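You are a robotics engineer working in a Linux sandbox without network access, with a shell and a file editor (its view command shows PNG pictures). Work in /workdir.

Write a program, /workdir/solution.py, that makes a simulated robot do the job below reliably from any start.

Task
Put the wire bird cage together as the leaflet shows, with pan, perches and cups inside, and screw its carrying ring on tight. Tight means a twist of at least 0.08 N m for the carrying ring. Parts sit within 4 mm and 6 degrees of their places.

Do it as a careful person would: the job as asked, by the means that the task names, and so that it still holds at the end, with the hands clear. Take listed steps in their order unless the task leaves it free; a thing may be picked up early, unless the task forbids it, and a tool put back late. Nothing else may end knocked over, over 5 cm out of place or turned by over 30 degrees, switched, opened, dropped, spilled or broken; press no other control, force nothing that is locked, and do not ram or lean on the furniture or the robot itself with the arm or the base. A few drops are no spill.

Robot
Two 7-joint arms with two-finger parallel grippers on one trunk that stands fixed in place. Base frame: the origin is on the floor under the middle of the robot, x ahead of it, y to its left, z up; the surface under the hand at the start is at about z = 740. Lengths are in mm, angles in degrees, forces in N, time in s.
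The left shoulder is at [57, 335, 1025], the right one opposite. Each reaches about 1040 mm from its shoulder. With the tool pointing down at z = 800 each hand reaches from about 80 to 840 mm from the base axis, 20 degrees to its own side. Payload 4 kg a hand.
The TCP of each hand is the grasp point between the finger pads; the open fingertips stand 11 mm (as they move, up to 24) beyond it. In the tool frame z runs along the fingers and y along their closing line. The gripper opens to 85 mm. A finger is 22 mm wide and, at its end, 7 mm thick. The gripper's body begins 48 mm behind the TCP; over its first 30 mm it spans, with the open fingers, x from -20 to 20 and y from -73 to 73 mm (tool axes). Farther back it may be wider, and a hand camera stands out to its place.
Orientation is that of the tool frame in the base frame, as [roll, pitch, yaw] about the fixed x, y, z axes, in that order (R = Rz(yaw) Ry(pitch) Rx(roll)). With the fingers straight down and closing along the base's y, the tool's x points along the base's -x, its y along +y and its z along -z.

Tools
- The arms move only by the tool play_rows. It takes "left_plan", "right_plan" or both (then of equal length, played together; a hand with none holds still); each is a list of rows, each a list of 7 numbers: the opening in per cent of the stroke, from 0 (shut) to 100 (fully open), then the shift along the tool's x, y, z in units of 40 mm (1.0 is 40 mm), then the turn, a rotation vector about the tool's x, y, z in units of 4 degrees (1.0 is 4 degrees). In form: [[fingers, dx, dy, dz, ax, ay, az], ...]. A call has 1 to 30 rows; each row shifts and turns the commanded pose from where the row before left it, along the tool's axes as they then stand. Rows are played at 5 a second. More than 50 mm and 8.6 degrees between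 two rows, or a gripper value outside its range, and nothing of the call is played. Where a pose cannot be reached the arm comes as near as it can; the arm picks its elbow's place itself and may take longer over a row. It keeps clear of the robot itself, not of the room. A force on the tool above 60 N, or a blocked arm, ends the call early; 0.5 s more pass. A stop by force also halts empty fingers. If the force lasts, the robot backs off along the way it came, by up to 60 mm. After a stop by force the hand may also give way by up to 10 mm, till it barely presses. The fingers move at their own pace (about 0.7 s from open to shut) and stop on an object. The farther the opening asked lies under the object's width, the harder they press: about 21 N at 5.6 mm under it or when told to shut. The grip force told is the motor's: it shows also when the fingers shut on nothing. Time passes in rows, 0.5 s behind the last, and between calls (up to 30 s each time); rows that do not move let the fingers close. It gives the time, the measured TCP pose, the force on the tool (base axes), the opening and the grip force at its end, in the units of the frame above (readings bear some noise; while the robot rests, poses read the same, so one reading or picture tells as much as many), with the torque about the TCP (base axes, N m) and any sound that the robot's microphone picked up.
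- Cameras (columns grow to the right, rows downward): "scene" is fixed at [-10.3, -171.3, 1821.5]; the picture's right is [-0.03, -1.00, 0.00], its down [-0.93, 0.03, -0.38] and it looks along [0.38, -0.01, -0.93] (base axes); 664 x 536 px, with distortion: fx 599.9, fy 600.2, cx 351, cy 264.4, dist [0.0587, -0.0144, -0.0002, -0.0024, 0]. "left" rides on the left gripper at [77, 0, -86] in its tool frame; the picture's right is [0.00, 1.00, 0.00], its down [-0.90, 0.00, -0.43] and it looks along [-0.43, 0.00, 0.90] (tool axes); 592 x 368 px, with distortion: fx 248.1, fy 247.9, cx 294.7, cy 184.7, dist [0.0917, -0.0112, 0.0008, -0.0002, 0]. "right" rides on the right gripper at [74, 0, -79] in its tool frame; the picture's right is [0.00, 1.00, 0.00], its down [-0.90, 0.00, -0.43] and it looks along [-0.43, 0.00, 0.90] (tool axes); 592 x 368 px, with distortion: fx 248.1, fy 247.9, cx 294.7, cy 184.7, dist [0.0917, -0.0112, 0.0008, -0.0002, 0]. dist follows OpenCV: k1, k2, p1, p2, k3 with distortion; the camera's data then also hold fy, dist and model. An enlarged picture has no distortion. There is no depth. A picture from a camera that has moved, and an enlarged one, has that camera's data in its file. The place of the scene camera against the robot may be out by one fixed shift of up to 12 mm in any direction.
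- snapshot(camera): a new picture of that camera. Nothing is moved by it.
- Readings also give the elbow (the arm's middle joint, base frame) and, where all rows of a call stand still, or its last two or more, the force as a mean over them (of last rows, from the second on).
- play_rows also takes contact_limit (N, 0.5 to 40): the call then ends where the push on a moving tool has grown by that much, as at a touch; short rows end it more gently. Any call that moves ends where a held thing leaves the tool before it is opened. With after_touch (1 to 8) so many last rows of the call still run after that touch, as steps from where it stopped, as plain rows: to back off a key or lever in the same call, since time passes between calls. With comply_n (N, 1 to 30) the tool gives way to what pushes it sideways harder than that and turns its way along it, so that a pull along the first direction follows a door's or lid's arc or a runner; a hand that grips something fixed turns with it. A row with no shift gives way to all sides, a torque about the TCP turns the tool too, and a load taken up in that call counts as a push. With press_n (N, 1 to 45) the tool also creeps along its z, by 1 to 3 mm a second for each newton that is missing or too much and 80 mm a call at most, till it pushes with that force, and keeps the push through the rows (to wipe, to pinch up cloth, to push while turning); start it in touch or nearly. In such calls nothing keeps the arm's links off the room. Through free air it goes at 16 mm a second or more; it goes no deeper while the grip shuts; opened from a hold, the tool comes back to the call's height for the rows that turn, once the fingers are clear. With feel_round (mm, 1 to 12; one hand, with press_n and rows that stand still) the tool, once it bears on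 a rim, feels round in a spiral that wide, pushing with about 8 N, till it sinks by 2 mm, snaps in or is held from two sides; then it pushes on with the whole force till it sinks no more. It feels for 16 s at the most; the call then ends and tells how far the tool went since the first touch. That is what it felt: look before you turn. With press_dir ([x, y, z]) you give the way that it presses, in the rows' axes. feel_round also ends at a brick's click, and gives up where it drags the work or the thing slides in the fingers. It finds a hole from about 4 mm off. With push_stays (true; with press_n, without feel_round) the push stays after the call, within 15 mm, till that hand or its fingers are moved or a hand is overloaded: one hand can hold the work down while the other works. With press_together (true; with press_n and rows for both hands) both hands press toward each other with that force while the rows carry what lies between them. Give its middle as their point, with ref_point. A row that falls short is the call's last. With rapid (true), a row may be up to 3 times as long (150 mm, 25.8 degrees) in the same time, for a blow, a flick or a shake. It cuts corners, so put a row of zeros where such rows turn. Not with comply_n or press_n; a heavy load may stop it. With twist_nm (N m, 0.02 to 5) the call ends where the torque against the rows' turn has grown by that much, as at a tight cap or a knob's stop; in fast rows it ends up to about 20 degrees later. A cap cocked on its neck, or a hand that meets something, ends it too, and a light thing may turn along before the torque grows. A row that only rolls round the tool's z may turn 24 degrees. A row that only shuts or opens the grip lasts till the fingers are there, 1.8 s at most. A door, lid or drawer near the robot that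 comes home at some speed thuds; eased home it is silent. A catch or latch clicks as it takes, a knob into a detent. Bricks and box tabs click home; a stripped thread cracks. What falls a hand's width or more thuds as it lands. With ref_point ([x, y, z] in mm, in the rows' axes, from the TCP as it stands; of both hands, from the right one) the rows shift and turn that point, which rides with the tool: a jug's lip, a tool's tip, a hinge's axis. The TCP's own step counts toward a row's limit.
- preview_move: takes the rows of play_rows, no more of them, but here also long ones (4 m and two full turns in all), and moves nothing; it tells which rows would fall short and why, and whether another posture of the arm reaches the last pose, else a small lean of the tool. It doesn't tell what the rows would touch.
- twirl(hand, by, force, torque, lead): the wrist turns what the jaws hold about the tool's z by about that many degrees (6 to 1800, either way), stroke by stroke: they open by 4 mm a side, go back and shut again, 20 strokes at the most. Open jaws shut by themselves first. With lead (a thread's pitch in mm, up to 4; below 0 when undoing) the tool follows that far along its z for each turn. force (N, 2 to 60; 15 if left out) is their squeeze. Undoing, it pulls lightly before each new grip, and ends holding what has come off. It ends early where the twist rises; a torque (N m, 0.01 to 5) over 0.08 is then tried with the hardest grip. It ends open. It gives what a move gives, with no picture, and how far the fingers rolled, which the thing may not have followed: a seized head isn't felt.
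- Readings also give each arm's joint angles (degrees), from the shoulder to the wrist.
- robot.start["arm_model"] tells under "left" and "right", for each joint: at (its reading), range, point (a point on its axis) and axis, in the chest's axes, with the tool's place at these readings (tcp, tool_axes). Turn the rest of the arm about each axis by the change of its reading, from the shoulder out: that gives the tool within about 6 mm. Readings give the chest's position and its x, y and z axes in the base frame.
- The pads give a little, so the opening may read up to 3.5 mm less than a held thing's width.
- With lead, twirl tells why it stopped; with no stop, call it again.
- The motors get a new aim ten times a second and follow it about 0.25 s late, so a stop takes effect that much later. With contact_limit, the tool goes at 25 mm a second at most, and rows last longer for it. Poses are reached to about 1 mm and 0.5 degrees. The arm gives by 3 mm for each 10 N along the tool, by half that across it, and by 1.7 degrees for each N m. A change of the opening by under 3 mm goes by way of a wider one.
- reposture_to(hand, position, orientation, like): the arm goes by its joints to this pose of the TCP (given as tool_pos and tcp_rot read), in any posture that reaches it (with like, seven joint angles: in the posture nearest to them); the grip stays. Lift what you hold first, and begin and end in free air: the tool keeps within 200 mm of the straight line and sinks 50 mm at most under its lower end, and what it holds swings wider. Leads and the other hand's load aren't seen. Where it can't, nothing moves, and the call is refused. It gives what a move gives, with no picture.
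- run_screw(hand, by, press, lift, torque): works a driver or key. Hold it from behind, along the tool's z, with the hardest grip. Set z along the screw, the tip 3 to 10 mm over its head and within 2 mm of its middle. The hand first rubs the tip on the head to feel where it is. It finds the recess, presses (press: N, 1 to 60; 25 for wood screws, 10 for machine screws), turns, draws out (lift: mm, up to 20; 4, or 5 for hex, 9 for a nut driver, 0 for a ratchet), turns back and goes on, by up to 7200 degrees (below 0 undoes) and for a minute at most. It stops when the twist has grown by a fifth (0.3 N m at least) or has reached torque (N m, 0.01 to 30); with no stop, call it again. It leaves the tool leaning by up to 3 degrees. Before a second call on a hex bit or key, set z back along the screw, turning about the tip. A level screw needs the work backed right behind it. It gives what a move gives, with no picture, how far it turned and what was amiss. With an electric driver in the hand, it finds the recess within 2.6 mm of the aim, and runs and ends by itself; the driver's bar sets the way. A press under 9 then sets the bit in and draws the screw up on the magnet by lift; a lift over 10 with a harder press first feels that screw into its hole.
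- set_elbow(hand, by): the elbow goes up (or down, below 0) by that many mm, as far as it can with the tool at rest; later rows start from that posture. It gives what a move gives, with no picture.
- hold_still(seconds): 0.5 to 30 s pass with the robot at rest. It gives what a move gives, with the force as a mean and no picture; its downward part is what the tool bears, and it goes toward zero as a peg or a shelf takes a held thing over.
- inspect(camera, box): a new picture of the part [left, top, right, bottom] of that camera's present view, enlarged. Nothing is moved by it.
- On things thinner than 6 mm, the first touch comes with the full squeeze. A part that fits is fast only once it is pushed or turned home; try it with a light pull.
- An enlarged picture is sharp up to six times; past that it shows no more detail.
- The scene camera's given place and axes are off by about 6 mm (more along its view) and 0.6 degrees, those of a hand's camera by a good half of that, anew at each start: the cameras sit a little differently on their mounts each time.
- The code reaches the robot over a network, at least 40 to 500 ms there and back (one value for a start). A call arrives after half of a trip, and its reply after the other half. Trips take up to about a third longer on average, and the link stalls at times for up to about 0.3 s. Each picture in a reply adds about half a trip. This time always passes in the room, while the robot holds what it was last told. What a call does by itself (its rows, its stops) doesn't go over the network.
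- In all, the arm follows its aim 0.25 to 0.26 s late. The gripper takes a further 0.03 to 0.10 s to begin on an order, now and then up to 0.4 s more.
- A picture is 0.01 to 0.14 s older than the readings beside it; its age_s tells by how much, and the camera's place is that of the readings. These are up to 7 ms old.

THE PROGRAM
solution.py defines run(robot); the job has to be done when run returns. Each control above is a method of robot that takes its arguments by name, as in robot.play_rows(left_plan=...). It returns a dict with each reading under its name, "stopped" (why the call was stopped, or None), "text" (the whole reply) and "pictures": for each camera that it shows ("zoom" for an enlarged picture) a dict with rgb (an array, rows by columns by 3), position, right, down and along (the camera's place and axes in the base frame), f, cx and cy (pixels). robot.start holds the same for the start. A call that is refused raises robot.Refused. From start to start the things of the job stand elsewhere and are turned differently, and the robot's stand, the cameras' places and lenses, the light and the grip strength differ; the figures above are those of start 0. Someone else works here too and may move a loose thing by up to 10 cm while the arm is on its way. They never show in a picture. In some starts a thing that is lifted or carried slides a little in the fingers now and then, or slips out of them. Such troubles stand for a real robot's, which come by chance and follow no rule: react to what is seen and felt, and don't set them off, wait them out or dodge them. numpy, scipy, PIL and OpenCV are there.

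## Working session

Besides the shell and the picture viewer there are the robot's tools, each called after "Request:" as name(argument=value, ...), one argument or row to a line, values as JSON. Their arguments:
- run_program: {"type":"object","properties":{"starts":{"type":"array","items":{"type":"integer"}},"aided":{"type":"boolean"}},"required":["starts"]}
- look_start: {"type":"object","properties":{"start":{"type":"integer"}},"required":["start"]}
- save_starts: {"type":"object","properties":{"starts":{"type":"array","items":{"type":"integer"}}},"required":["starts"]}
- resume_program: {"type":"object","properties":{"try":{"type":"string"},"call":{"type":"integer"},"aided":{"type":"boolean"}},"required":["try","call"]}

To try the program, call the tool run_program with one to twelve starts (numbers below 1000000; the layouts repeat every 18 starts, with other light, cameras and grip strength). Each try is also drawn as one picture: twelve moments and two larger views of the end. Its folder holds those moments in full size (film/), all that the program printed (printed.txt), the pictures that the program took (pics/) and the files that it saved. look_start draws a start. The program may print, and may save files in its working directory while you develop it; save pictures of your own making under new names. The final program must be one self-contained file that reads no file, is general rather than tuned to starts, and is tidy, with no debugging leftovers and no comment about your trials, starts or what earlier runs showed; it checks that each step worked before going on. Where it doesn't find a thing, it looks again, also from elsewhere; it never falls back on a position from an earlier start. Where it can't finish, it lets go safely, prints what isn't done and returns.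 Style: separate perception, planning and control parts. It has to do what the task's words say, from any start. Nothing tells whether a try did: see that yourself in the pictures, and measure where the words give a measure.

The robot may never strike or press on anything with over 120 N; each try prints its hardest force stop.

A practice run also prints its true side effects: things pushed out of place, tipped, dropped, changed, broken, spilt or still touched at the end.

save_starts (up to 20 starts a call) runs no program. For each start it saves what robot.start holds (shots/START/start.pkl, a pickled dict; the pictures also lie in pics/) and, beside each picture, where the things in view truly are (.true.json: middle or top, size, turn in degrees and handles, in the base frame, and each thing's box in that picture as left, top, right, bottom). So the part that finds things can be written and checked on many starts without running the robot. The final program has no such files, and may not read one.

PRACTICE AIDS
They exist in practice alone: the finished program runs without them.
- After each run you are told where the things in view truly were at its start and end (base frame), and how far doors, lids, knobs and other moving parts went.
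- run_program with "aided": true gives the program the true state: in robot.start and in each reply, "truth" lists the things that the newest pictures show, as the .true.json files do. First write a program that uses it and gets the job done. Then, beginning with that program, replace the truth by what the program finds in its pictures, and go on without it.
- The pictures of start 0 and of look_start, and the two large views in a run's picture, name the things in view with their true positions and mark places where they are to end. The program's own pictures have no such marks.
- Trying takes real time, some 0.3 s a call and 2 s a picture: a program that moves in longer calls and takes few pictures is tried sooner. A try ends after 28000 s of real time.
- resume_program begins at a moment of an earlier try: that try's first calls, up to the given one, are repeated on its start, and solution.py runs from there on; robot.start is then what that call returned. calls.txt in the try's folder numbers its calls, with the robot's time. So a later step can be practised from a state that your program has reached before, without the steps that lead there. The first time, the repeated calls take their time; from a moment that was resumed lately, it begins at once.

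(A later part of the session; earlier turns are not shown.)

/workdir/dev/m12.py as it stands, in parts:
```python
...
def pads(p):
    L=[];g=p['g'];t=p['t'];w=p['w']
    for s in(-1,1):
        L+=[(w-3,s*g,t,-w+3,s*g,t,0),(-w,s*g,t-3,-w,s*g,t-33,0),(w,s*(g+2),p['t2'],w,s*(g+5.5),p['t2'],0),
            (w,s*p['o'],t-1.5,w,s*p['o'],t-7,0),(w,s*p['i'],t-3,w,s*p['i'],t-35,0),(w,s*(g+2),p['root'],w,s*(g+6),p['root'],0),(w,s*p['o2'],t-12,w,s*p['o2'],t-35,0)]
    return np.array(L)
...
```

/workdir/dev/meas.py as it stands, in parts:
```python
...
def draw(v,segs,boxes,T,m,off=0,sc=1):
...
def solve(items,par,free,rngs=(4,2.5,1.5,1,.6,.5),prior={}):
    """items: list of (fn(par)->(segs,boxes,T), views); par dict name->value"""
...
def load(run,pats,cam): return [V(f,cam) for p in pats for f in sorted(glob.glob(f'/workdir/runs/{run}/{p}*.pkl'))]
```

View /workdir/view/a.png

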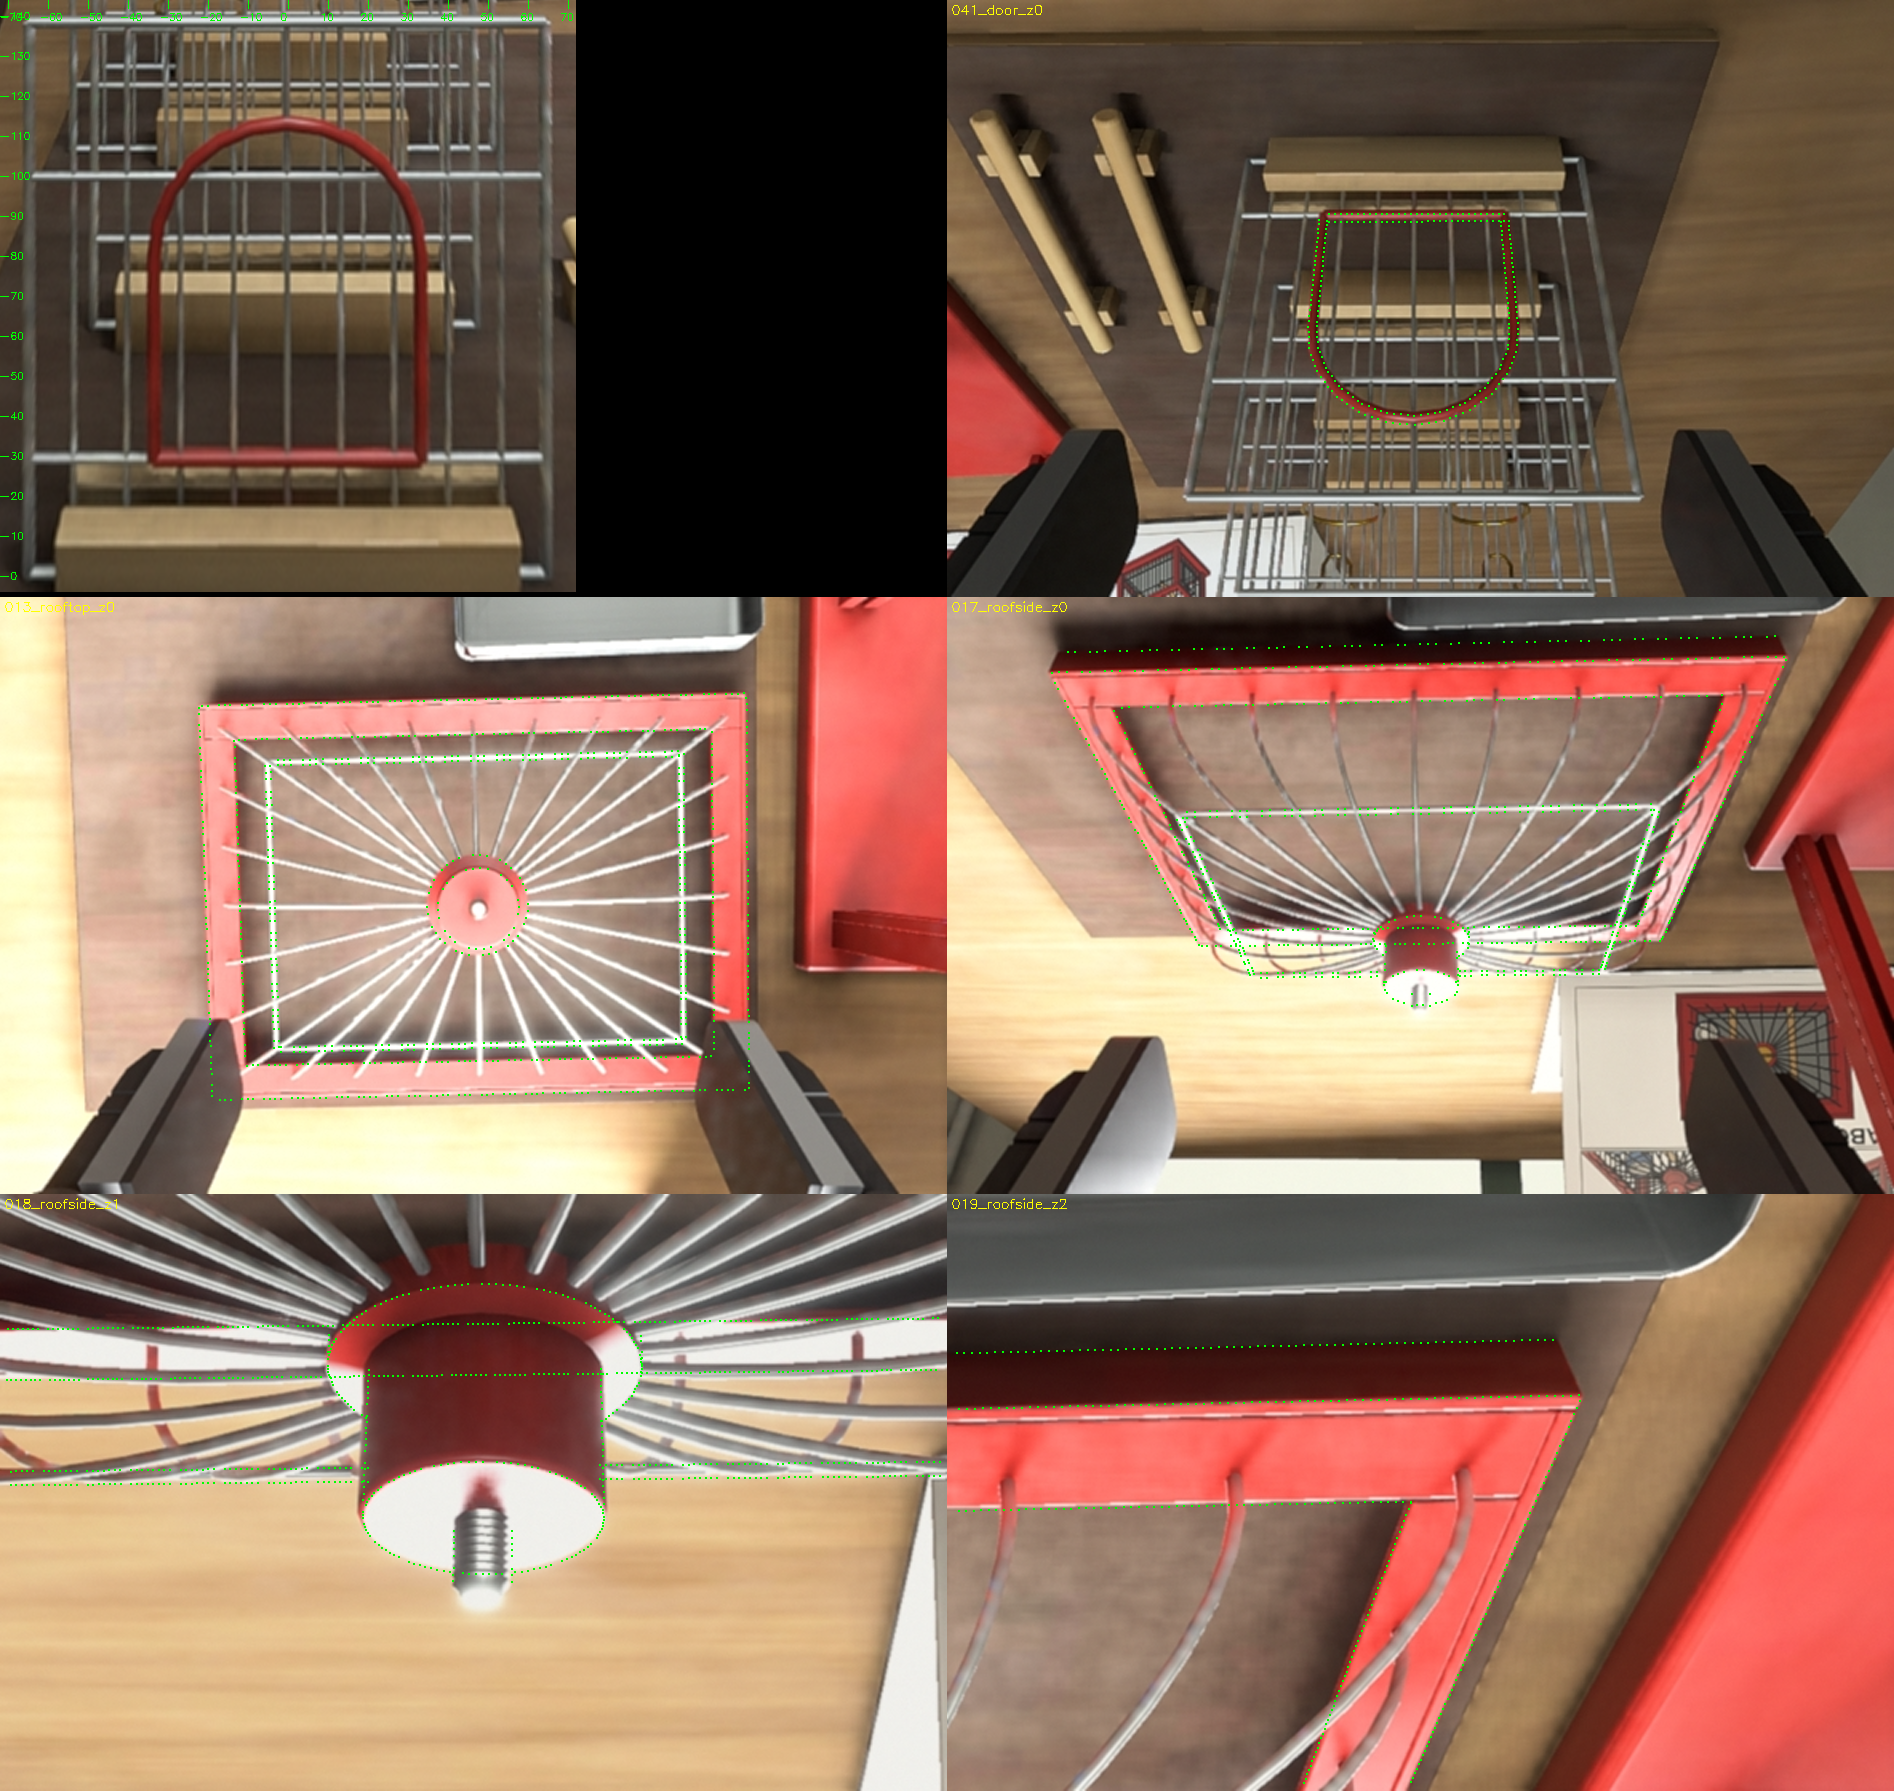

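```bash
cd /workdir && mkdir -p old && cp -r src old/src_v1 && cp dev/lib.py old/lib_v1.py && cat > src/a_geometry.py <<'E'
import itertools
from dataclasses import dataclass, field
from functools import cached_property, lru_cache

import cv2
import numpy as np
from scipy.spatial.transform import Rotation


# ----------------------------------------------------------------------------
# Rigid frames (4 x 4 matrices; mm and degrees)
# ----------------------------------------------------------------------------

X, Y, Z = np.eye(3)
SAME = np.eye(4)


def frame(axes=np.eye(3), origin=(0, 0, 0)):
    result = np.eye(4)
    result[:3, :3] = axes
    result[:3, 3] = origin
    return result


def shift(x=0.0, y=0.0, z=0.0):
    return frame(origin=(x, y, z))


def turn(axis, degrees):
    return frame(Rotation.from_rotvec(np.multiply(axis, degrees), degrees=True).as_matrix())


def level(x, y, z, yaw):
    return shift(x, y, z) @ turn(Z, yaw)


def inverse(pose):
    return frame(pose[:3, :3].T, -pose[:3, :3].T @ pose[:3, 3])


def carry(pose, points):
    """Points of the frame `pose`, expressed in its parent."""
    return np.asarray(points, float) @ pose[:3, :3].T + pose[:3, 3]


def from_twist(twist):
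    """The frame for three shifts and a rotation vector."""
    return frame(Rotation.from_rotvec(twist[3:], degrees=True).as_matrix(), twist[:3])


def to_twist(pose):
    return np.r_[pose[:3, 3], Rotation.from_matrix(pose[:3, :3]).as_rotvec(degrees=True)]


def apart(first, second):
    """Distance and angle between two frames."""
    twist = to_twist(inverse(first) @ second)
    return np.linalg.norm(twist[:3]), np.linalg.norm(twist[3:])


def unit(vectors):
    vectors = np.asarray(vectors, float)
    return vectors / np.maximum(np.linalg.norm(vectors, axis=-1, keepdims=True), 1e-9)


def angle_between(first, second):
    return np.degrees(np.arccos(np.clip((unit(first) * unit(second)).sum(-1), -1, 1)))


def heading(vector):
    return np.degrees(np.arctan2(vector[1], vector[0]))


def lean(pose):
    """Angle between a frame's z and the vertical."""
    return angle_between(pose[:3, 2], Z)


def levelled(pose):
    return level(*pose[:3, 3], heading(pose[:3, 0]))


def wrapped(degrees, period=360):
    return (degrees + period / 2) % period - period / 2


E
cat > src/b_shapes.py <<'E'
# ----------------------------------------------------------------------------
# Perception: the shapes of the kit's parts and of the hand
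# ----------------------------------------------------------------------------

class Shape:
    """A rigid thing as the camera sees it: edges, wires, boxes and a body of revolution about z.

    `lines` are rows of two ends and a wire radius (0 for a plain edge); `boxes` and the
    `profile` of (radius, height) pairs are opaque; `bulk` are the boxes that a hand must avoid.
    """

    def __init__(self, lines=(), boxes=(), profile=(), bulk=None):
        self.lines = np.array(lines, float).reshape(-1, 7)
        self.boxes = np.array(boxes, float).reshape(-1, 2, 3)
        self.profile = np.array(profile, float).reshape(-1, 2)
        ends = np.vstack([self.lines[:, :3] - self.lines[:, 6:], self.lines[:, 3:6] + self.lines[:, 6:],
                          self.boxes.reshape(-1, 3),
                          *(np.c_[side * self.profile[:, [0, 0]], self.profile[:, 1]] for side in (-1, 1))])
        self.low, self.high = ends.min(0), ends.max(0)
        self.middle = (self.low + self.high) / 2
        self.corners = np.array(list(itertools.product(*zip(self.low, self.high))))
        self.bulk = np.array([(self.low, self.high)] if bulk is None else bulk, float)

    @cached_property
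    def skin(self):
        """Points all over the faces of the bulk."""
        points = []
        for low, high in self.bulk:
            grid = np.stack(np.meshgrid(*(np.linspace(a, b, 2 + int((b - a) // 16)) for a, b in zip(low, high))), -1)
            points.append(grid[((grid == low) | (grid == high)).any(-1)])
        return np.vstack(points)

    def distance(self, points):
        """How far the nearest of the points is from the bulk (negative inside)."""
        beyond = np.maximum(self.bulk[:, 0, None] - points, points - self.bulk[:, 1, None])
        return (np.linalg.norm(np.maximum(beyond, 0), axis=-1) + np.minimum(beyond.max(-1), 0)).min()

    def flanks(self, eye):
        """The straight sides of the body of revolution, as seen from `eye`."""
        lines = []
        for (r0, z0), (r1, z1) in zip(self.profile, self.profile[1:]):
            if z1 - z0 < 4:
                continue
            cosine = (r0 + (r1 - r0) * (eye[2] - z0) / (z1 - z0)) / max(np.hypot(*eye[:2]), 1e-6)
            if abs(cosine) < 1:
                for angle in np.arctan2(eye[1], eye[0]) + np.array([-1, 1]) * np.arccos(cosine):
                    c, s = np.cos(angle), np.sin(angle)
                    lines.append((r0 * c, r0 * s, z0, r1 * c, r1 * s, z1, 0))
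        return np.array(lines).reshape(-1, 7)

    def outline(self, eye, spacing):
        """Points, directions and wire radii along all lines that `eye` can see."""
        lines = np.vstack([self.lines, self.flanks(eye)])
        spans = lines[:, 3:6] - lines[:, :3]
        ends = np.cumsum(np.linalg.norm(spans, axis=1))
        walked = np.arange(spacing / 2, ends[-1], spacing)
        index = np.searchsorted(ends, walked)
        tangents = unit(spans)[index]
        points = lines[index, 3:6] - tangents * (ends[index] - walked)[:, None]
        seen = ~self.hides(points, eye)
        return points[seen], tangents[seen], lines[index, 6][seen]

    def hides(self, points, eye):
        """Which points have an opaque part of this shape between them and `eye`."""
        way = eye - points
        way = np.where(abs(way) < 1e-9, 1e-9, way)
        hidden = np.zeros(len(points), bool)
        for low, high in self.boxes:
            first, second = (low + 0.1 - points) / way, (high - 0.1 - points) / way
            enter, leave = np.minimum(first, second).max(1), np.maximum(first, second).min(1)
            hidden |= (leave > np.maximum(enter, 0)) & (enter < 1)
        if len(self.profile):
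            radii, heights = self.profile.T
            size = max(np.ptp(heights), radii.max())
            nearest = np.maximum(((np.array([0, 0, heights.mean()]) - points) * unit(way)).sum(1) - 1.2 * size, 0)
            steps = nearest[:, None] + np.r_[0.5, 1, np.linspace(2, 2.4 * size, 16)]
            probes = points[:, None] + unit(way)[:, None] * steps[..., None]
            wall = np.interp(probes[..., 2], heights, radii)
            between = (probes[..., 2] > heights[0] + 0.1) & (probes[..., 2] < heights[-1] - 0.1)
            hidden |= (between & (np.hypot(probes[..., 0], probes[..., 1]) < wall - 0.15)).any(1)
        return hidden


def chain(points, radius=0.0):
    return [(*a, *b, radius) for a, b in zip(points, points[1:])]


def loop(points, radius=0.0):
    return chain([*points, points[0]], radius)


def arc(radius, first, last, steps, pose=SAME):
    angles = np.radians(np.linspace(first, last, steps + 1))
    return list(carry(pose, np.c_[np.cos(angles), np.sin(angles), 0 * angles] * radius))


def circle(radius, pose=SAME, wire=0.0):
    return chain(arc(radius, 0, 360, 36, pose), wire)


def box(xs, ys, zs):
    return tuple(zip(sorted(xs), sorted(ys), sorted(zs)))


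def centred(half_x, half_y, zs):
    return box((-half_x, half_x), (-half_y, half_y), zs)


def lid(of_box, wire=0.0):
    """The four upper edges of a box."""
    (x0, y0, _), (x1, y1, z) = of_box
    return loop([(x0, y0, z), (x1, y0, z), (x1, y1, z), (x0, y1, z)], wire)


# The base's frame: origin under its middle, x along its length.
FLOOR_Z = 14.0
POST_TOP = 156.0
WALL_AT = (100.5, 70.5)

# A wall's frame: origin in the middle of its lower edge, x along it, y toward the inside of the cage.
WALL_HEIGHT = 140.0
HOOK_X, HOOK_Y, PERCH_Z = 40.0, 7.8, 91.0
HOLDER_X, HOLDER_Y, HOLDER_Z = 30.0, 22.7, 100.0

CUP_RADIUS, CUP_STEP, CUP_HEIGHT = 18.5, 16.0, 32.0
NUT_RADIUS, NUT_HEIGHT, LOOP_Z = 12.0, 12.0, 31.0
HUB_RADIUS, HUB_TOP, STUD_TOP = 12.5, 76.0, 85.0
PAN_HALF, PAN_HEIGHT = (90.3, 60.2), 18.0
BOARD_TOP = 9.0


def base_shape():
    """The plate with four posts; each post has a slot toward either neighbour."""
    plate = centred(117.6, 87.6, (0, FLOOR_Z - 0.4))
    lines, boxes, bulk = lid(plate), [plate], [plate]
    inner, bottom, slot, outer = -7.7, -3.3, 2.05, 7.8
    section = np.array([(outer, outer), (inner, outer), (inner, slot), (bottom, slot), (bottom, -slot),
                        (inner, -slot), (inner, inner), (-slot, inner), (-slot, bottom), (slot, bottom),
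                        (slot, inner), (outer, inner)])
    blocks = np.array([(bottom, outer, bottom, outer), (inner, bottom, slot, outer), (slot, outer, inner, bottom),
                       (inner, -slot, inner, -slot), (inner, outer, inner, outer)])
    for sides in itertools.product((-1, 1), repeat=2):
        corners = (section + WALL_AT) * sides
        lines += loop([(x, y, POST_TOP) for x, y in corners])
        lines += [(x, y, FLOOR_Z + 20, x, y, POST_TOP - 2, 0) for x, y in corners[[0, 1, 2, 5, 6, 7, 10, 11]]]
        *pieces, post = (box((block[:2] + WALL_AT[0]) * sides[0], (block[2:] + WALL_AT[1]) * sides[1],
                             (FLOOR_Z, POST_TOP)) for block in blocks)
        boxes += pieces
        bulk.append(post)
    return Shape(lines, boxes, bulk=bulk)


def wall_shape(half_width, fittings):
    """A wire frame with upright bars, two rails and the wires of its fittings."""
    top, bars = WALL_HEIGHT - 1.4, int(half_width / 14)
    lines = loop([(-half_width, 0, 1.3), (half_width, 0, 1.3), (half_width, 0, top), (-half_width, 0, top)], 1.3)
    lines += [(x, 0, 4, x, 0, top - 3, 0.85) for x in 13.43 * np.arange(-bars, bars + 1)]
    lines += [(3 - half_width, 0, z, half_width - 3, 0, z, 1.05) for z in (28.9, 99.8)]
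    extra = Shape(fittings)
    return Shape(lines + fittings, bulk=[centred(half_width + 1.3, 1.3, (0, WALL_HEIGHT)), (extra.low, extra.high)])


def hook_wires():
    bend = [(-9.5, 0, 11), *arc(6.8, 180, 360, 6, turn(X, 90)), (9.5, 0, 11)]
    return [line for x in (-HOOK_X, HOOK_X) for line in chain(list(carry(shift(x, HOOK_Y, PERCH_Z + 1), bend)), 1.0)]


def holder_wires():
    return [line for x in (-HOLDER_X, HOLDER_X) for line in circle(17, shift(x, HOLDER_Y, HOLDER_Z), 1.0)]


def door_wires():
    return loop([(33.4, 0, 30), *arc(33.4, 0, 180, 12, shift(z=80.3) @ turn(X, 90)), (-33.4, 0, 30)], 1.6)


def roof_shape():
    """A frame with a dome of wires that meet under the hub."""
    rim = 9.7
    outer, inner = centred(110.9, 80.9, (0, rim)), centred(96.8, 66.8, (0, rim))
    lines = lid(outer) + lid(inner) + lid(centred(110.9, 80.9, (0, 0))) + lid(centred(73.8, 51.7, (0, 42.1)), 0.9)
    lines += circle(HUB_RADIUS, shift(z=HUB_TOP)) + circle(17, shift(z=57.8))
    boxes = [box((-110.9, 110.9), (side * 66.8, side * 80.9), (0, rim)) for side in (-1, 1)]
    boxes += [box((side * 96.8, side * 110.9), (-80.9, 80.9), (0, rim)) for side in (-1, 1)]
    return Shape(lines, boxes, [(17, 54), (17, 57.8), (HUB_RADIUS, 57.8), (HUB_RADIUS, HUB_TOP)],
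                 [outer, centred(101, 71, (0, 35)), centred(82, 58, (0, 56)), centred(13, 13, (0, STUD_TOP))])


def pan_shape():
    corner = 6.0
    rim = [point for k, sides in enumerate([(1, 1), (-1, 1), (-1, -1), (1, -1)]) for point in
           arc(corner, 90 * k, 90 * k + 90, 3, shift(*np.multiply(np.subtract(PAN_HALF, corner), sides), PAN_HEIGHT))]
    return Shape(loop(rim), [centred(PAN_HALF[0] - 1, PAN_HALF[1] - 1, (0, PAN_HEIGHT - 1))])


def cup_shape():
    lines = circle(10.8) + circle(CUP_RADIUS, shift(z=CUP_STEP))
    lines += circle(CUP_RADIUS, shift(z=CUP_HEIGHT)) + circle(16.1, shift(z=CUP_HEIGHT))
    return Shape(lines, profile=[(10.8, 0), (14.7, 8), (14.7, CUP_STEP), (CUP_RADIUS, CUP_STEP),
                                 (CUP_RADIUS, CUP_HEIGHT)])


def ring_shape():
    """A knurled nut under a loop that stands in its x-z plane."""
    lines = circle(NUT_RADIUS) + circle(NUT_RADIUS, shift(z=NUT_HEIGHT))
    lines += circle(16, shift(z=LOOP_Z) @ turn(X, 90), 2.2)
    return Shape(lines, profile=[(NUT_RADIUS, 0), (NUT_RADIUS, NUT_HEIGHT), (5, 15)])


def perch_shape():
    """A rod along z, with its origin in the middle."""
    return Shape(circle(5, shift(z=-67)) + circle(5, shift(z=67)), profile=[(5, -67), (5, 67)])


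RACK_SLOTS = (-115.0, -40.0, 55.4, 125.5)
RACK_MIDDLE = -35.0
RACK_PERCHES = (72.0, 115.0)


def rack_shape():
    """The board with a pair of rails for each wall and two cradles for each perch."""
    board = centred(140, 165, (0, BOARD_TOP))
    rails = [box((RACK_MIDDLE - 55, RACK_MIDDLE + 55), (y + 2.45 * side, y + 11 * side), (BOARD_TOP, 31))
             for y in RACK_SLOTS for side in (-1, 1)]
    cradles = [box((x - 10, x + 10), (y - 5, y + 5), (BOARD_TOP, 26)) for x in RACK_PERCHES for y in (-35, -125)]
    return Shape([line for solid in [board] + rails for line in lid(solid)], [board] + rails,
                 bulk=[board] + rails + cradles)


BASE, ROOF, PAN, CUP = base_shape(), roof_shape(), pan_shape(), cup_shape()
RING, PERCH, RACK = ring_shape(), perch_shape(), rack_shape()
LONG_WALL = wall_shape(95.1, hook_wires())
RINGED_WALL = wall_shape(65.0, holder_wires())
DOOR_WALL = wall_shape(65.0, door_wires())

FULL_GAP = 85.0


def fingertip(gap):
    """How far the fingertips stand beyond the TCP at an opening."""
    return np.sqrt(57.5 ** 2 - (gap / 2 - 5.7) ** 2) - 33.1


@lru_cache(maxsize=None)
def hand_shape(gap):
    """The gripper, its camera and the wrist in the tool frame; the lines are the edges of the pads."""
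    half, tip = gap / 2, fingertip(gap)
    lines, fingers = [], []
    for side in (-1, 1):
        pad, seam, back = side * (half + 0.05), side * (half + 1.53), side * (half + 6.57)
        lines += [(8, pad, tip, -8, pad, tip, 0), (-10.92, pad, tip - 3, -10.92, pad, tip - 33, 0),
                  (10.92, seam, tip - 5, 10.92, seam, tip - 35, 0), (10.92, back, tip - 5, 10.92, back, tip - 35, 0),
                  (10.92, seam, tip - 3.43, 10.92, back, tip - 3.43, 0),
                  (10.92, seam, tip - 37.4, 10.92, back, tip - 37.4, 0)]
        fingers += [box((-11, 11), (pad, back), (tip - 38, tip)),
                    box((-7, 7), (back, side * (half + 13)), (tip - 40, tip - 8)),
                    box((-19, 19), (pad, side * (half + 31)), (tip - 58, tip - 39)),
                    box((-19, 19), (side * max(half - 22, 0), side * max(half + 31, 64)), (-98, tip - 56))]
    body = [centred(40, 44, (-135, -80)), box((-58, -30), (-16, 16), (-135, -74)), centred(48, 48, (-355, -125))]
    camera = [box((60, 102), (-15, 15), (-112, -72)), box((30, 92), (-47, 47), (-175, -108))]
    return Shape(lines, fingers + body, bulk=fingers + body + camera)


E
cat > src/c_fitting.py <<'E'
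# ----------------------------------------------------------------------------
# Perception: fitting a shape's outline to pictures
# ----------------------------------------------------------------------------

class View:
    """A picture without distortion and the frame of its camera (x right, y down, z ahead).

    `screens` are the (pose, shape) pairs of the hands, which hide what lies behind them.
    """

    def __init__(self, picture, pose, screens=()):
        self.rgb, self.focal = picture["rgb"], picture["f"]
        self.centre = np.array([picture["cx"], picture["cy"]]) - 0.5
        self.size = np.array(self.rgb.shape[1::-1])
        self.pose, self.eye, self.screens = pose, pose[:3, 3], list(screens)

    @cached_property
    def smooth(self):
        return cv2.GaussianBlur(self.rgb.astype(np.float32), (0, 0), 0.8)

    def project(self, points):
        """Pixels and depths of points."""
        local = carry(inverse(self.pose), points)
        depth = np.maximum(local[..., 2], 1e-3)
        return local[..., :2] / depth[..., None] * self.focal + self.centre, depth

    def ray(self, pixels):
        flat = (np.asarray(pixels, float) - self.centre) / self.focal
        return unit(np.concatenate([flat, np.ones_like(flat[..., :1])], -1) @ self.pose[:3, :3].T)

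    def at_height(self, pixels, height):
        ray = self.ray(pixels)
        return self.eye + ray * (height - self.eye[2]) / np.minimum(ray[..., 2:], -1e-3)

    def shows(self, points, others=()):
        """Which points are inside the picture and hidden neither by a hand nor by `others`."""
        pixels, depth = self.project(points)
        seen = (depth > 30) & np.all((pixels > 3) & (pixels < self.size - 4), axis=-1)
        for pose, shape in [*self.screens, *others]:
            back = inverse(pose)
            seen[seen] = ~shape.hides(carry(back, points[seen]), carry(back, self.eye))
        return seen


class Trace:
    """The outline of a shape at a pose in one view, with the edge strength across it."""

    MOST_POINTS = 600

    def __init__(self, view, shape, pose, others=()):
        self.view = view
        eye = carry(inverse(pose), view.eye)
        spacing = np.clip(4 * np.linalg.norm(eye - shape.middle) / view.focal, 0.5, 5)
        points, tangents, radii = shape.outline(eye, spacing)
        pixels, depth = view.project(carry(pose, points))
        run = view.project(carry(pose, points + 0.2 * tangents))[0] - pixels
        broadside = np.linalg.norm(run, axis=1) * depth / view.focal > 0.04
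        keep = np.flatnonzero(view.shows(carry(pose, points), others) & broadside)
        if len(keep) > self.MOST_POINTS:
            keep = keep[np.linspace(0, len(keep) - 1, self.MOST_POINTS).astype(int)]
        self.points, self.pixels, self.along = points[keep], pixels[keep], unit(run[keep])
        self.across = self.along[:, ::-1] * [1, -1]
        self.scale = view.focal / depth[keep]
        self.half_width = radii[keep] * self.scale
        self.trust, self.found = np.zeros(len(keep)), self.pixels

    def __len__(self):
        return len(self.points)

    def strength(self, reach):
        """Edge strength (0 to 1) at whole-pixel offsets from -reach to reach across each point."""
        wire = np.where(self.half_width > 0, np.hypot(self.half_width, 0.8), 0)[:, None]

        def slope(offsets):
            rise = 0
            for along, side in itertools.product((-1.5, 0, 1.5), (-1, 1)):
                at = (self.pixels[:, None] + (offsets + 0.7 * side)[..., None] * self.across[:, None]
                      + along * self.along[:, None]).astype(np.float32)
                rise = rise + side * cv2.remap(self.view.smooth, at[..., 0], at[..., 1], cv2.INTER_LINEAR,
                                               borderMode=cv2.BORDER_REPLICATE)
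            return np.linalg.norm(rise, axis=-1) / 3

        offsets = np.arange(-reach, reach + 1.0)
        value = slope(offsets - wire)
        if wire.any():
            value = np.sqrt(value * slope(offsets + wire))
        return value / (value + 25)

    def match(self, tolerance):
        """Finds the best edge within about `tolerance` mm of each point."""
        spread = np.maximum(tolerance * self.scale, 1.0)
        reach = int(np.ceil(2 * spread.max())) + 1
        value = self.strength(reach)
        left, middle, right = value[:, :-2], value[:, 1:-1], value[:, 2:]
        offsets = np.arange(1 - reach, reach) + 0.5 * (right - left) / np.maximum(2 * middle - left - right, 1e-6)
        peak = (middle >= left) & (middle > right) & (middle > 0.2)
        merit = np.where(peak, middle * np.exp(-0.5 * np.minimum((offsets / spread[:, None]) ** 2, 50)), 0)
        rows, best = np.arange(len(self)), merit.argmax(1)
        self.trust = np.where(merit[rows, best] > 0.02, middle[rows, best], 0)
        self.found = self.pixels + np.where(self.trust > 0, offsets[rows, best], 0)[:, None] * self.across

    def misfit(self, pose):
        """How far (px) each point lies from its matched edge at that pose."""
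        return ((self.view.project(carry(pose, self.points))[0] - self.found) * self.across).sum(1)

    def on_edge(self, pose):
        return (self.trust > 0) & (abs(self.misfit(pose)) < np.maximum(0.45 * self.scale, 0.9))

    def rates(self, pose):
        """Pixels across the outline for a small twist of the shape."""
        relative = inverse(self.view.pose) @ pose
        local = carry(relative, self.points)
        flat = local[:, :2] / local[:, 2:]
        pull = np.c_[self.across, -(self.across * flat).sum(1)] * self.view.focal / local[:, 2:] @ relative[:3, :3]
        return np.c_[pull, np.radians(np.cross(self.points, pull))]


@dataclass
class Fit:
    """Where a shape was found. `quality` is the share of its outline that lies on edges."""
    pose: np.ndarray
    quality: float = 0.0
    traces: list = field(default_factory=list)


def leeway(spread, about=SAME):
    """The twists by which a shape may be off: `spread` (three shifts, three turns) in its frame `about`."""
    axes = about[:3, :3]
    swing = np.radians(np.cross(about[:3, 3], axes.T).T)
    return np.block([[axes, swing], [np.zeros((3, 3)), axes]]) * np.maximum(spread, 1e-3)


def trace_all(views, shape, pose, others=()):
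    traces = (Trace(view, shape, pose, others) for view in views)
    return [trace for trace in traces if len(trace) >= 8]


def search(traces, pose, play):
    """The pose with the strongest outline within the leeway `play` of the given one."""
    random = np.random.default_rng(0)
    rates = [trace.rates(pose) @ play for trace in traces]
    reaches = [int(np.clip(2.5 * np.linalg.norm(rate, axis=1).max(), 4, 150)) for rate in rates]
    profiles = [trace.strength(reach).astype(np.float32) for trace, reach in zip(traces, reaches)]
    profiles = [profile - cv2.blur(profile, (41, 1)) * 0.7 for profile in profiles]
    in_mm = np.vstack([rate / trace.scale[:, None] for rate, trace in zip(rates, traces)])
    stiffness = in_mm.T @ in_mm / len(in_mm)
    tries = np.vstack([np.zeros(6), random.normal(size=(2000, 6))])
    for blur in np.geomspace(max(0.22 * np.sqrt(np.trace(stiffness)), 0.3), 0.2, 7):
        score = -0.003 * (tries ** 2).sum(1)
        for trace, rate, reach, profile in zip(traces, rates, reaches, profiles):
            soft = cv2.GaussianBlur(profile, (0, 1), max(blur * np.median(trace.scale), 0.5))
            rows = np.arange(0, len(trace), 2)
            columns = np.clip(np.rint(tries @ rate[rows].T).astype(int) + reach, 0, 2 * reach)
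            score = score + soft[rows, columns].sum(1) * 2 / len(in_mm)
        best = tries[np.argsort(-score)[:80]]
        jitter = np.linalg.cholesky(np.linalg.inv(stiffness / blur ** 2 + 4 * np.eye(6)))
        tries = np.vstack([best, np.repeat(best, 8, 0) + 0.6 * random.normal(size=(640, 6)) @ jitter.T])
    return pose @ from_twist(play @ best[0])


def adjust(traces, pose, guess, play, tolerance):
    """Robust least squares on matched traces, held loosely to the guess."""
    for softening in (2, 1, 1):
        normal, pull = np.eye(6), -np.linalg.solve(play, to_twist(inverse(guess) @ pose))
        for trace in traces:
            misfit, rate = trace.misfit(pose), trace.rates(pose) @ play
            outlying = misfit / np.maximum(0.5 * tolerance * trace.scale, 0.6) / softening
            weight = trace.trust / (0.25 + (0.15 * trace.scale) ** 2) / (1 + outlying ** 2) * min(1, 150 / len(trace))
            normal = normal + rate.T @ (rate * weight[:, None])
            pull = pull - rate.T @ (misfit * weight)
        pose = pose @ from_twist(play @ np.linalg.solve(normal, pull))
    return pose


def locate(views, shape, guess, play, others=()):
    """Finds a shape within the leeway `play` of a guess. `others` are (pose, shape) pairs that may hide it."""
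    pose = guess
    for share in (1, 0.3):
        traces = trace_all(views, shape, pose, others)
        if not traces:
            return Fit(guess)
        pose = search(traces, pose, play * share)
    for tolerance in (0.8, 0.5, 0.35):
        traces = trace_all(views, shape, pose, others)
        if not traces:
            return Fit(guess)
        for trace in traces:
            trace.match(tolerance)
        pose = adjust(traces, pose, guess, play, tolerance)
    return Fit(pose, np.concatenate([trace.on_edge(pose) for trace in traces]).mean(), traces)


E
cat > dev/lib.py <<'E'
import sys,pickle,glob,time,os,json
for f in sorted(glob.glob('/workdir/src/[a-z]_*.py')): exec(compile(open(f).read(),f,'exec'))
exec(open('/workdir/dev/draw.py').read())
def sheet(ims,cols=3,out='a',scale=1):
    H=max(i.shape[0] for i in ims);W=max(i.shape[1] for i in ims)
    ims=[cv2.copyMakeBorder(i,0,H-i.shape[0],0,W-i.shape[1],0) for i in ims]
    while len(ims)%cols: ims.append(np.zeros_like(ims[0]))
    im=np.vstack([np.hstack(ims[i:i+cols]) for i in range(0,len(ims),cols)])
    if scale!=1: im=cv2.resize(im,None,fx=scale,fy=scale,interpolation=cv2.INTER_AREA)
    cv2.imwrite(f'/workdir/view/{out}.png',im)
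NOM=frame(Rotation.from_rotvec([-19.98,-20.0,88.37],degrees=True).as_matrix(),[76.8,0,-86.1])
def oldv(run,pats,cam,mount=NOM):
    out=[]
    for p in pats:
        for f in sorted(glob.glob(f'/workdir/runs/{run}/{p}*.pkl')):
            d=pickle.load(open(f,'rb')); p_,R=d['tool'][cam]; T=frame(R,p_)
            v=View(d,T@mount,[(T,hand_shape(85))]); v.name=os.path.basename(f)[:-4]; v.tool=T; out.append(v)
    return out
E
cat > dev/draw.py <<'E'
np.set_printoptions(precision=2,suppress=True,linewidth=170)
def overlay(v,items,sc=1,text=None):
    im=cv2.resize(np.ascontiguousarray(v.rgb[:,:,::-1]),None,fx=sc,fy=sc,interpolation=cv2.INTER_CUBIC)
    for shape,pose in items:
        t=Trace(v,shape,pose)
        for s in (-1,1):
            for u in (t.pixels+s*t.half_width[:,None]*t.across+.5)*sc-.5:
                if 0<=u[0]<im.shape[1]-2 and 0<=u[1]<im.shape[0]-2:
                    a,b=int(u[1]+.5),int(u[0]+.5); im[a:a+1+(sc>1.4),b:b+1+(sc>1.4)]=(0,255,0)
    cv2.putText(im,text or getattr(v,'name',''),(4,14),0,.45,(0,255,255),1)
    return im
def pstr(T): return f'{T[:3,3]} yaw {heading(T[:3,0]):.2f} lean {lean(T):.2f}'
E
cat > dev/t1.py <<'E'
from lib import *
ims=[]; MM={}
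for c,run,pats in(('right','005_start16',['033','036','013','017']),('left','007_start16',['041','043','046','052','055'])):
    for v in oldv(run,pats,c):
        v.screens=[]; t=time.time()
        S=hand_shape(85); S=Shape(S.lines)
        f=locate([v],S,v.tool,leeway((3,3,3,.35,.35,.35),NOM))
        m=inverse(f.pose)@v.pose; MM.setdefault(c,[]).append(m)
        print(c,v.name,to_twist(inverse(NOM)@m),round(f.quality,2),round(time.time()-t,2))
for c in('right','left'):
    m=MM[c][0]
    for k in range(4):
        n=(0 if c=='right' else 20)+4*k
        vs=oldv('007_start16',[f'{n+i:03d}' for i in(1,2,3)],c,m); t=time.time()
        f=locate(vs,BASE,level(461,-170,740,-90),leeway((3,3,3,.3,.3,1)))
        print(c,k,pstr(f.pose),'top',carry(f.pose,[0,0,156]),round(f.quality,2),round(time.time()-t,2))
E
cd dev && python3 t1.py
```

```text
right 033_pantop_z0 [-0.57 -2.72  0.43 -0.02 -0.06 -0.09] 0.96 0.09
right 036_panside_z0 [-0.57 -2.76  0.47 -0.03 -0.08 -0.12] 0.99 0.07
right 013_rooftop_z0 [-0.7  -2.71  0.49  0.01 -0.02 -0.16] 0.99 0.07
right 017_roofside_z0 [-0.53 -2.39  0.29  0.16 -0.08 -0.11] 0.96 0.06
left 041_door_z0 [ 2.52  0.19 -2.1   0.1  -0.11 -0.05] 1.0 0.06
left 043_ringed_z0 [ 2.65  0.21 -2.1   0.1  -0.16 -0.02] 1.0 0.06
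left 046_ringed_z0 [ 2.64  0.26 -2.09  0.14 -0.15 -0.01] 0.99 0.07
left 052_long_z0 [ 2.59  0.21 -2.11  0.11 -0.14 -0.05] 0.97 0.07
left 055_long_z0 [ 2.66  0.18 -2.08  0.08 -0.16 -0.01] 0.99 0.07
right 0 [ 461.07 -170.34  737.81] yaw -89.82 lean 0.12 top [ 461.36 -170.17  893.81] 0.95 0.75
right 1 [ 461.2  -170.43  737.73] yaw -89.68 lean 0.29 top [ 460.69 -171.03  893.73] 0.87 0.71
right 2 [ 460.38 -169.55  737.97] yaw -89.75 lean 0.17 top [ 459.98 -169.76  893.97] 0.91 0.68
right 3 [ 460.78 -170.12  738.48] yaw -89.60 lean 0.35 top [ 461.03 -169.21  894.48] 0.88 0.55
left 0 [ 461.45 -169.99  737.71] yaw -89.60 lean 0.09 top [ 461.69 -170.01  893.71] 0.95 0.62
left 1 [ 461.69 -170.27  737.66] yaw -89.57 lean 0.30 top [ 461.08 -170.81  893.65] 0.89 0.6
left 2 [ 460.75 -170.65  737.55] yaw -89.56 lean 0.24 top [ 460.21 -170.26  893.55] 0.92 0.6
left 3 [ 460.66 -169.91  738.07] yaw -89.48 lean 0.26 top [ 461.1  -169.37  894.07] 0.86 0.6
```

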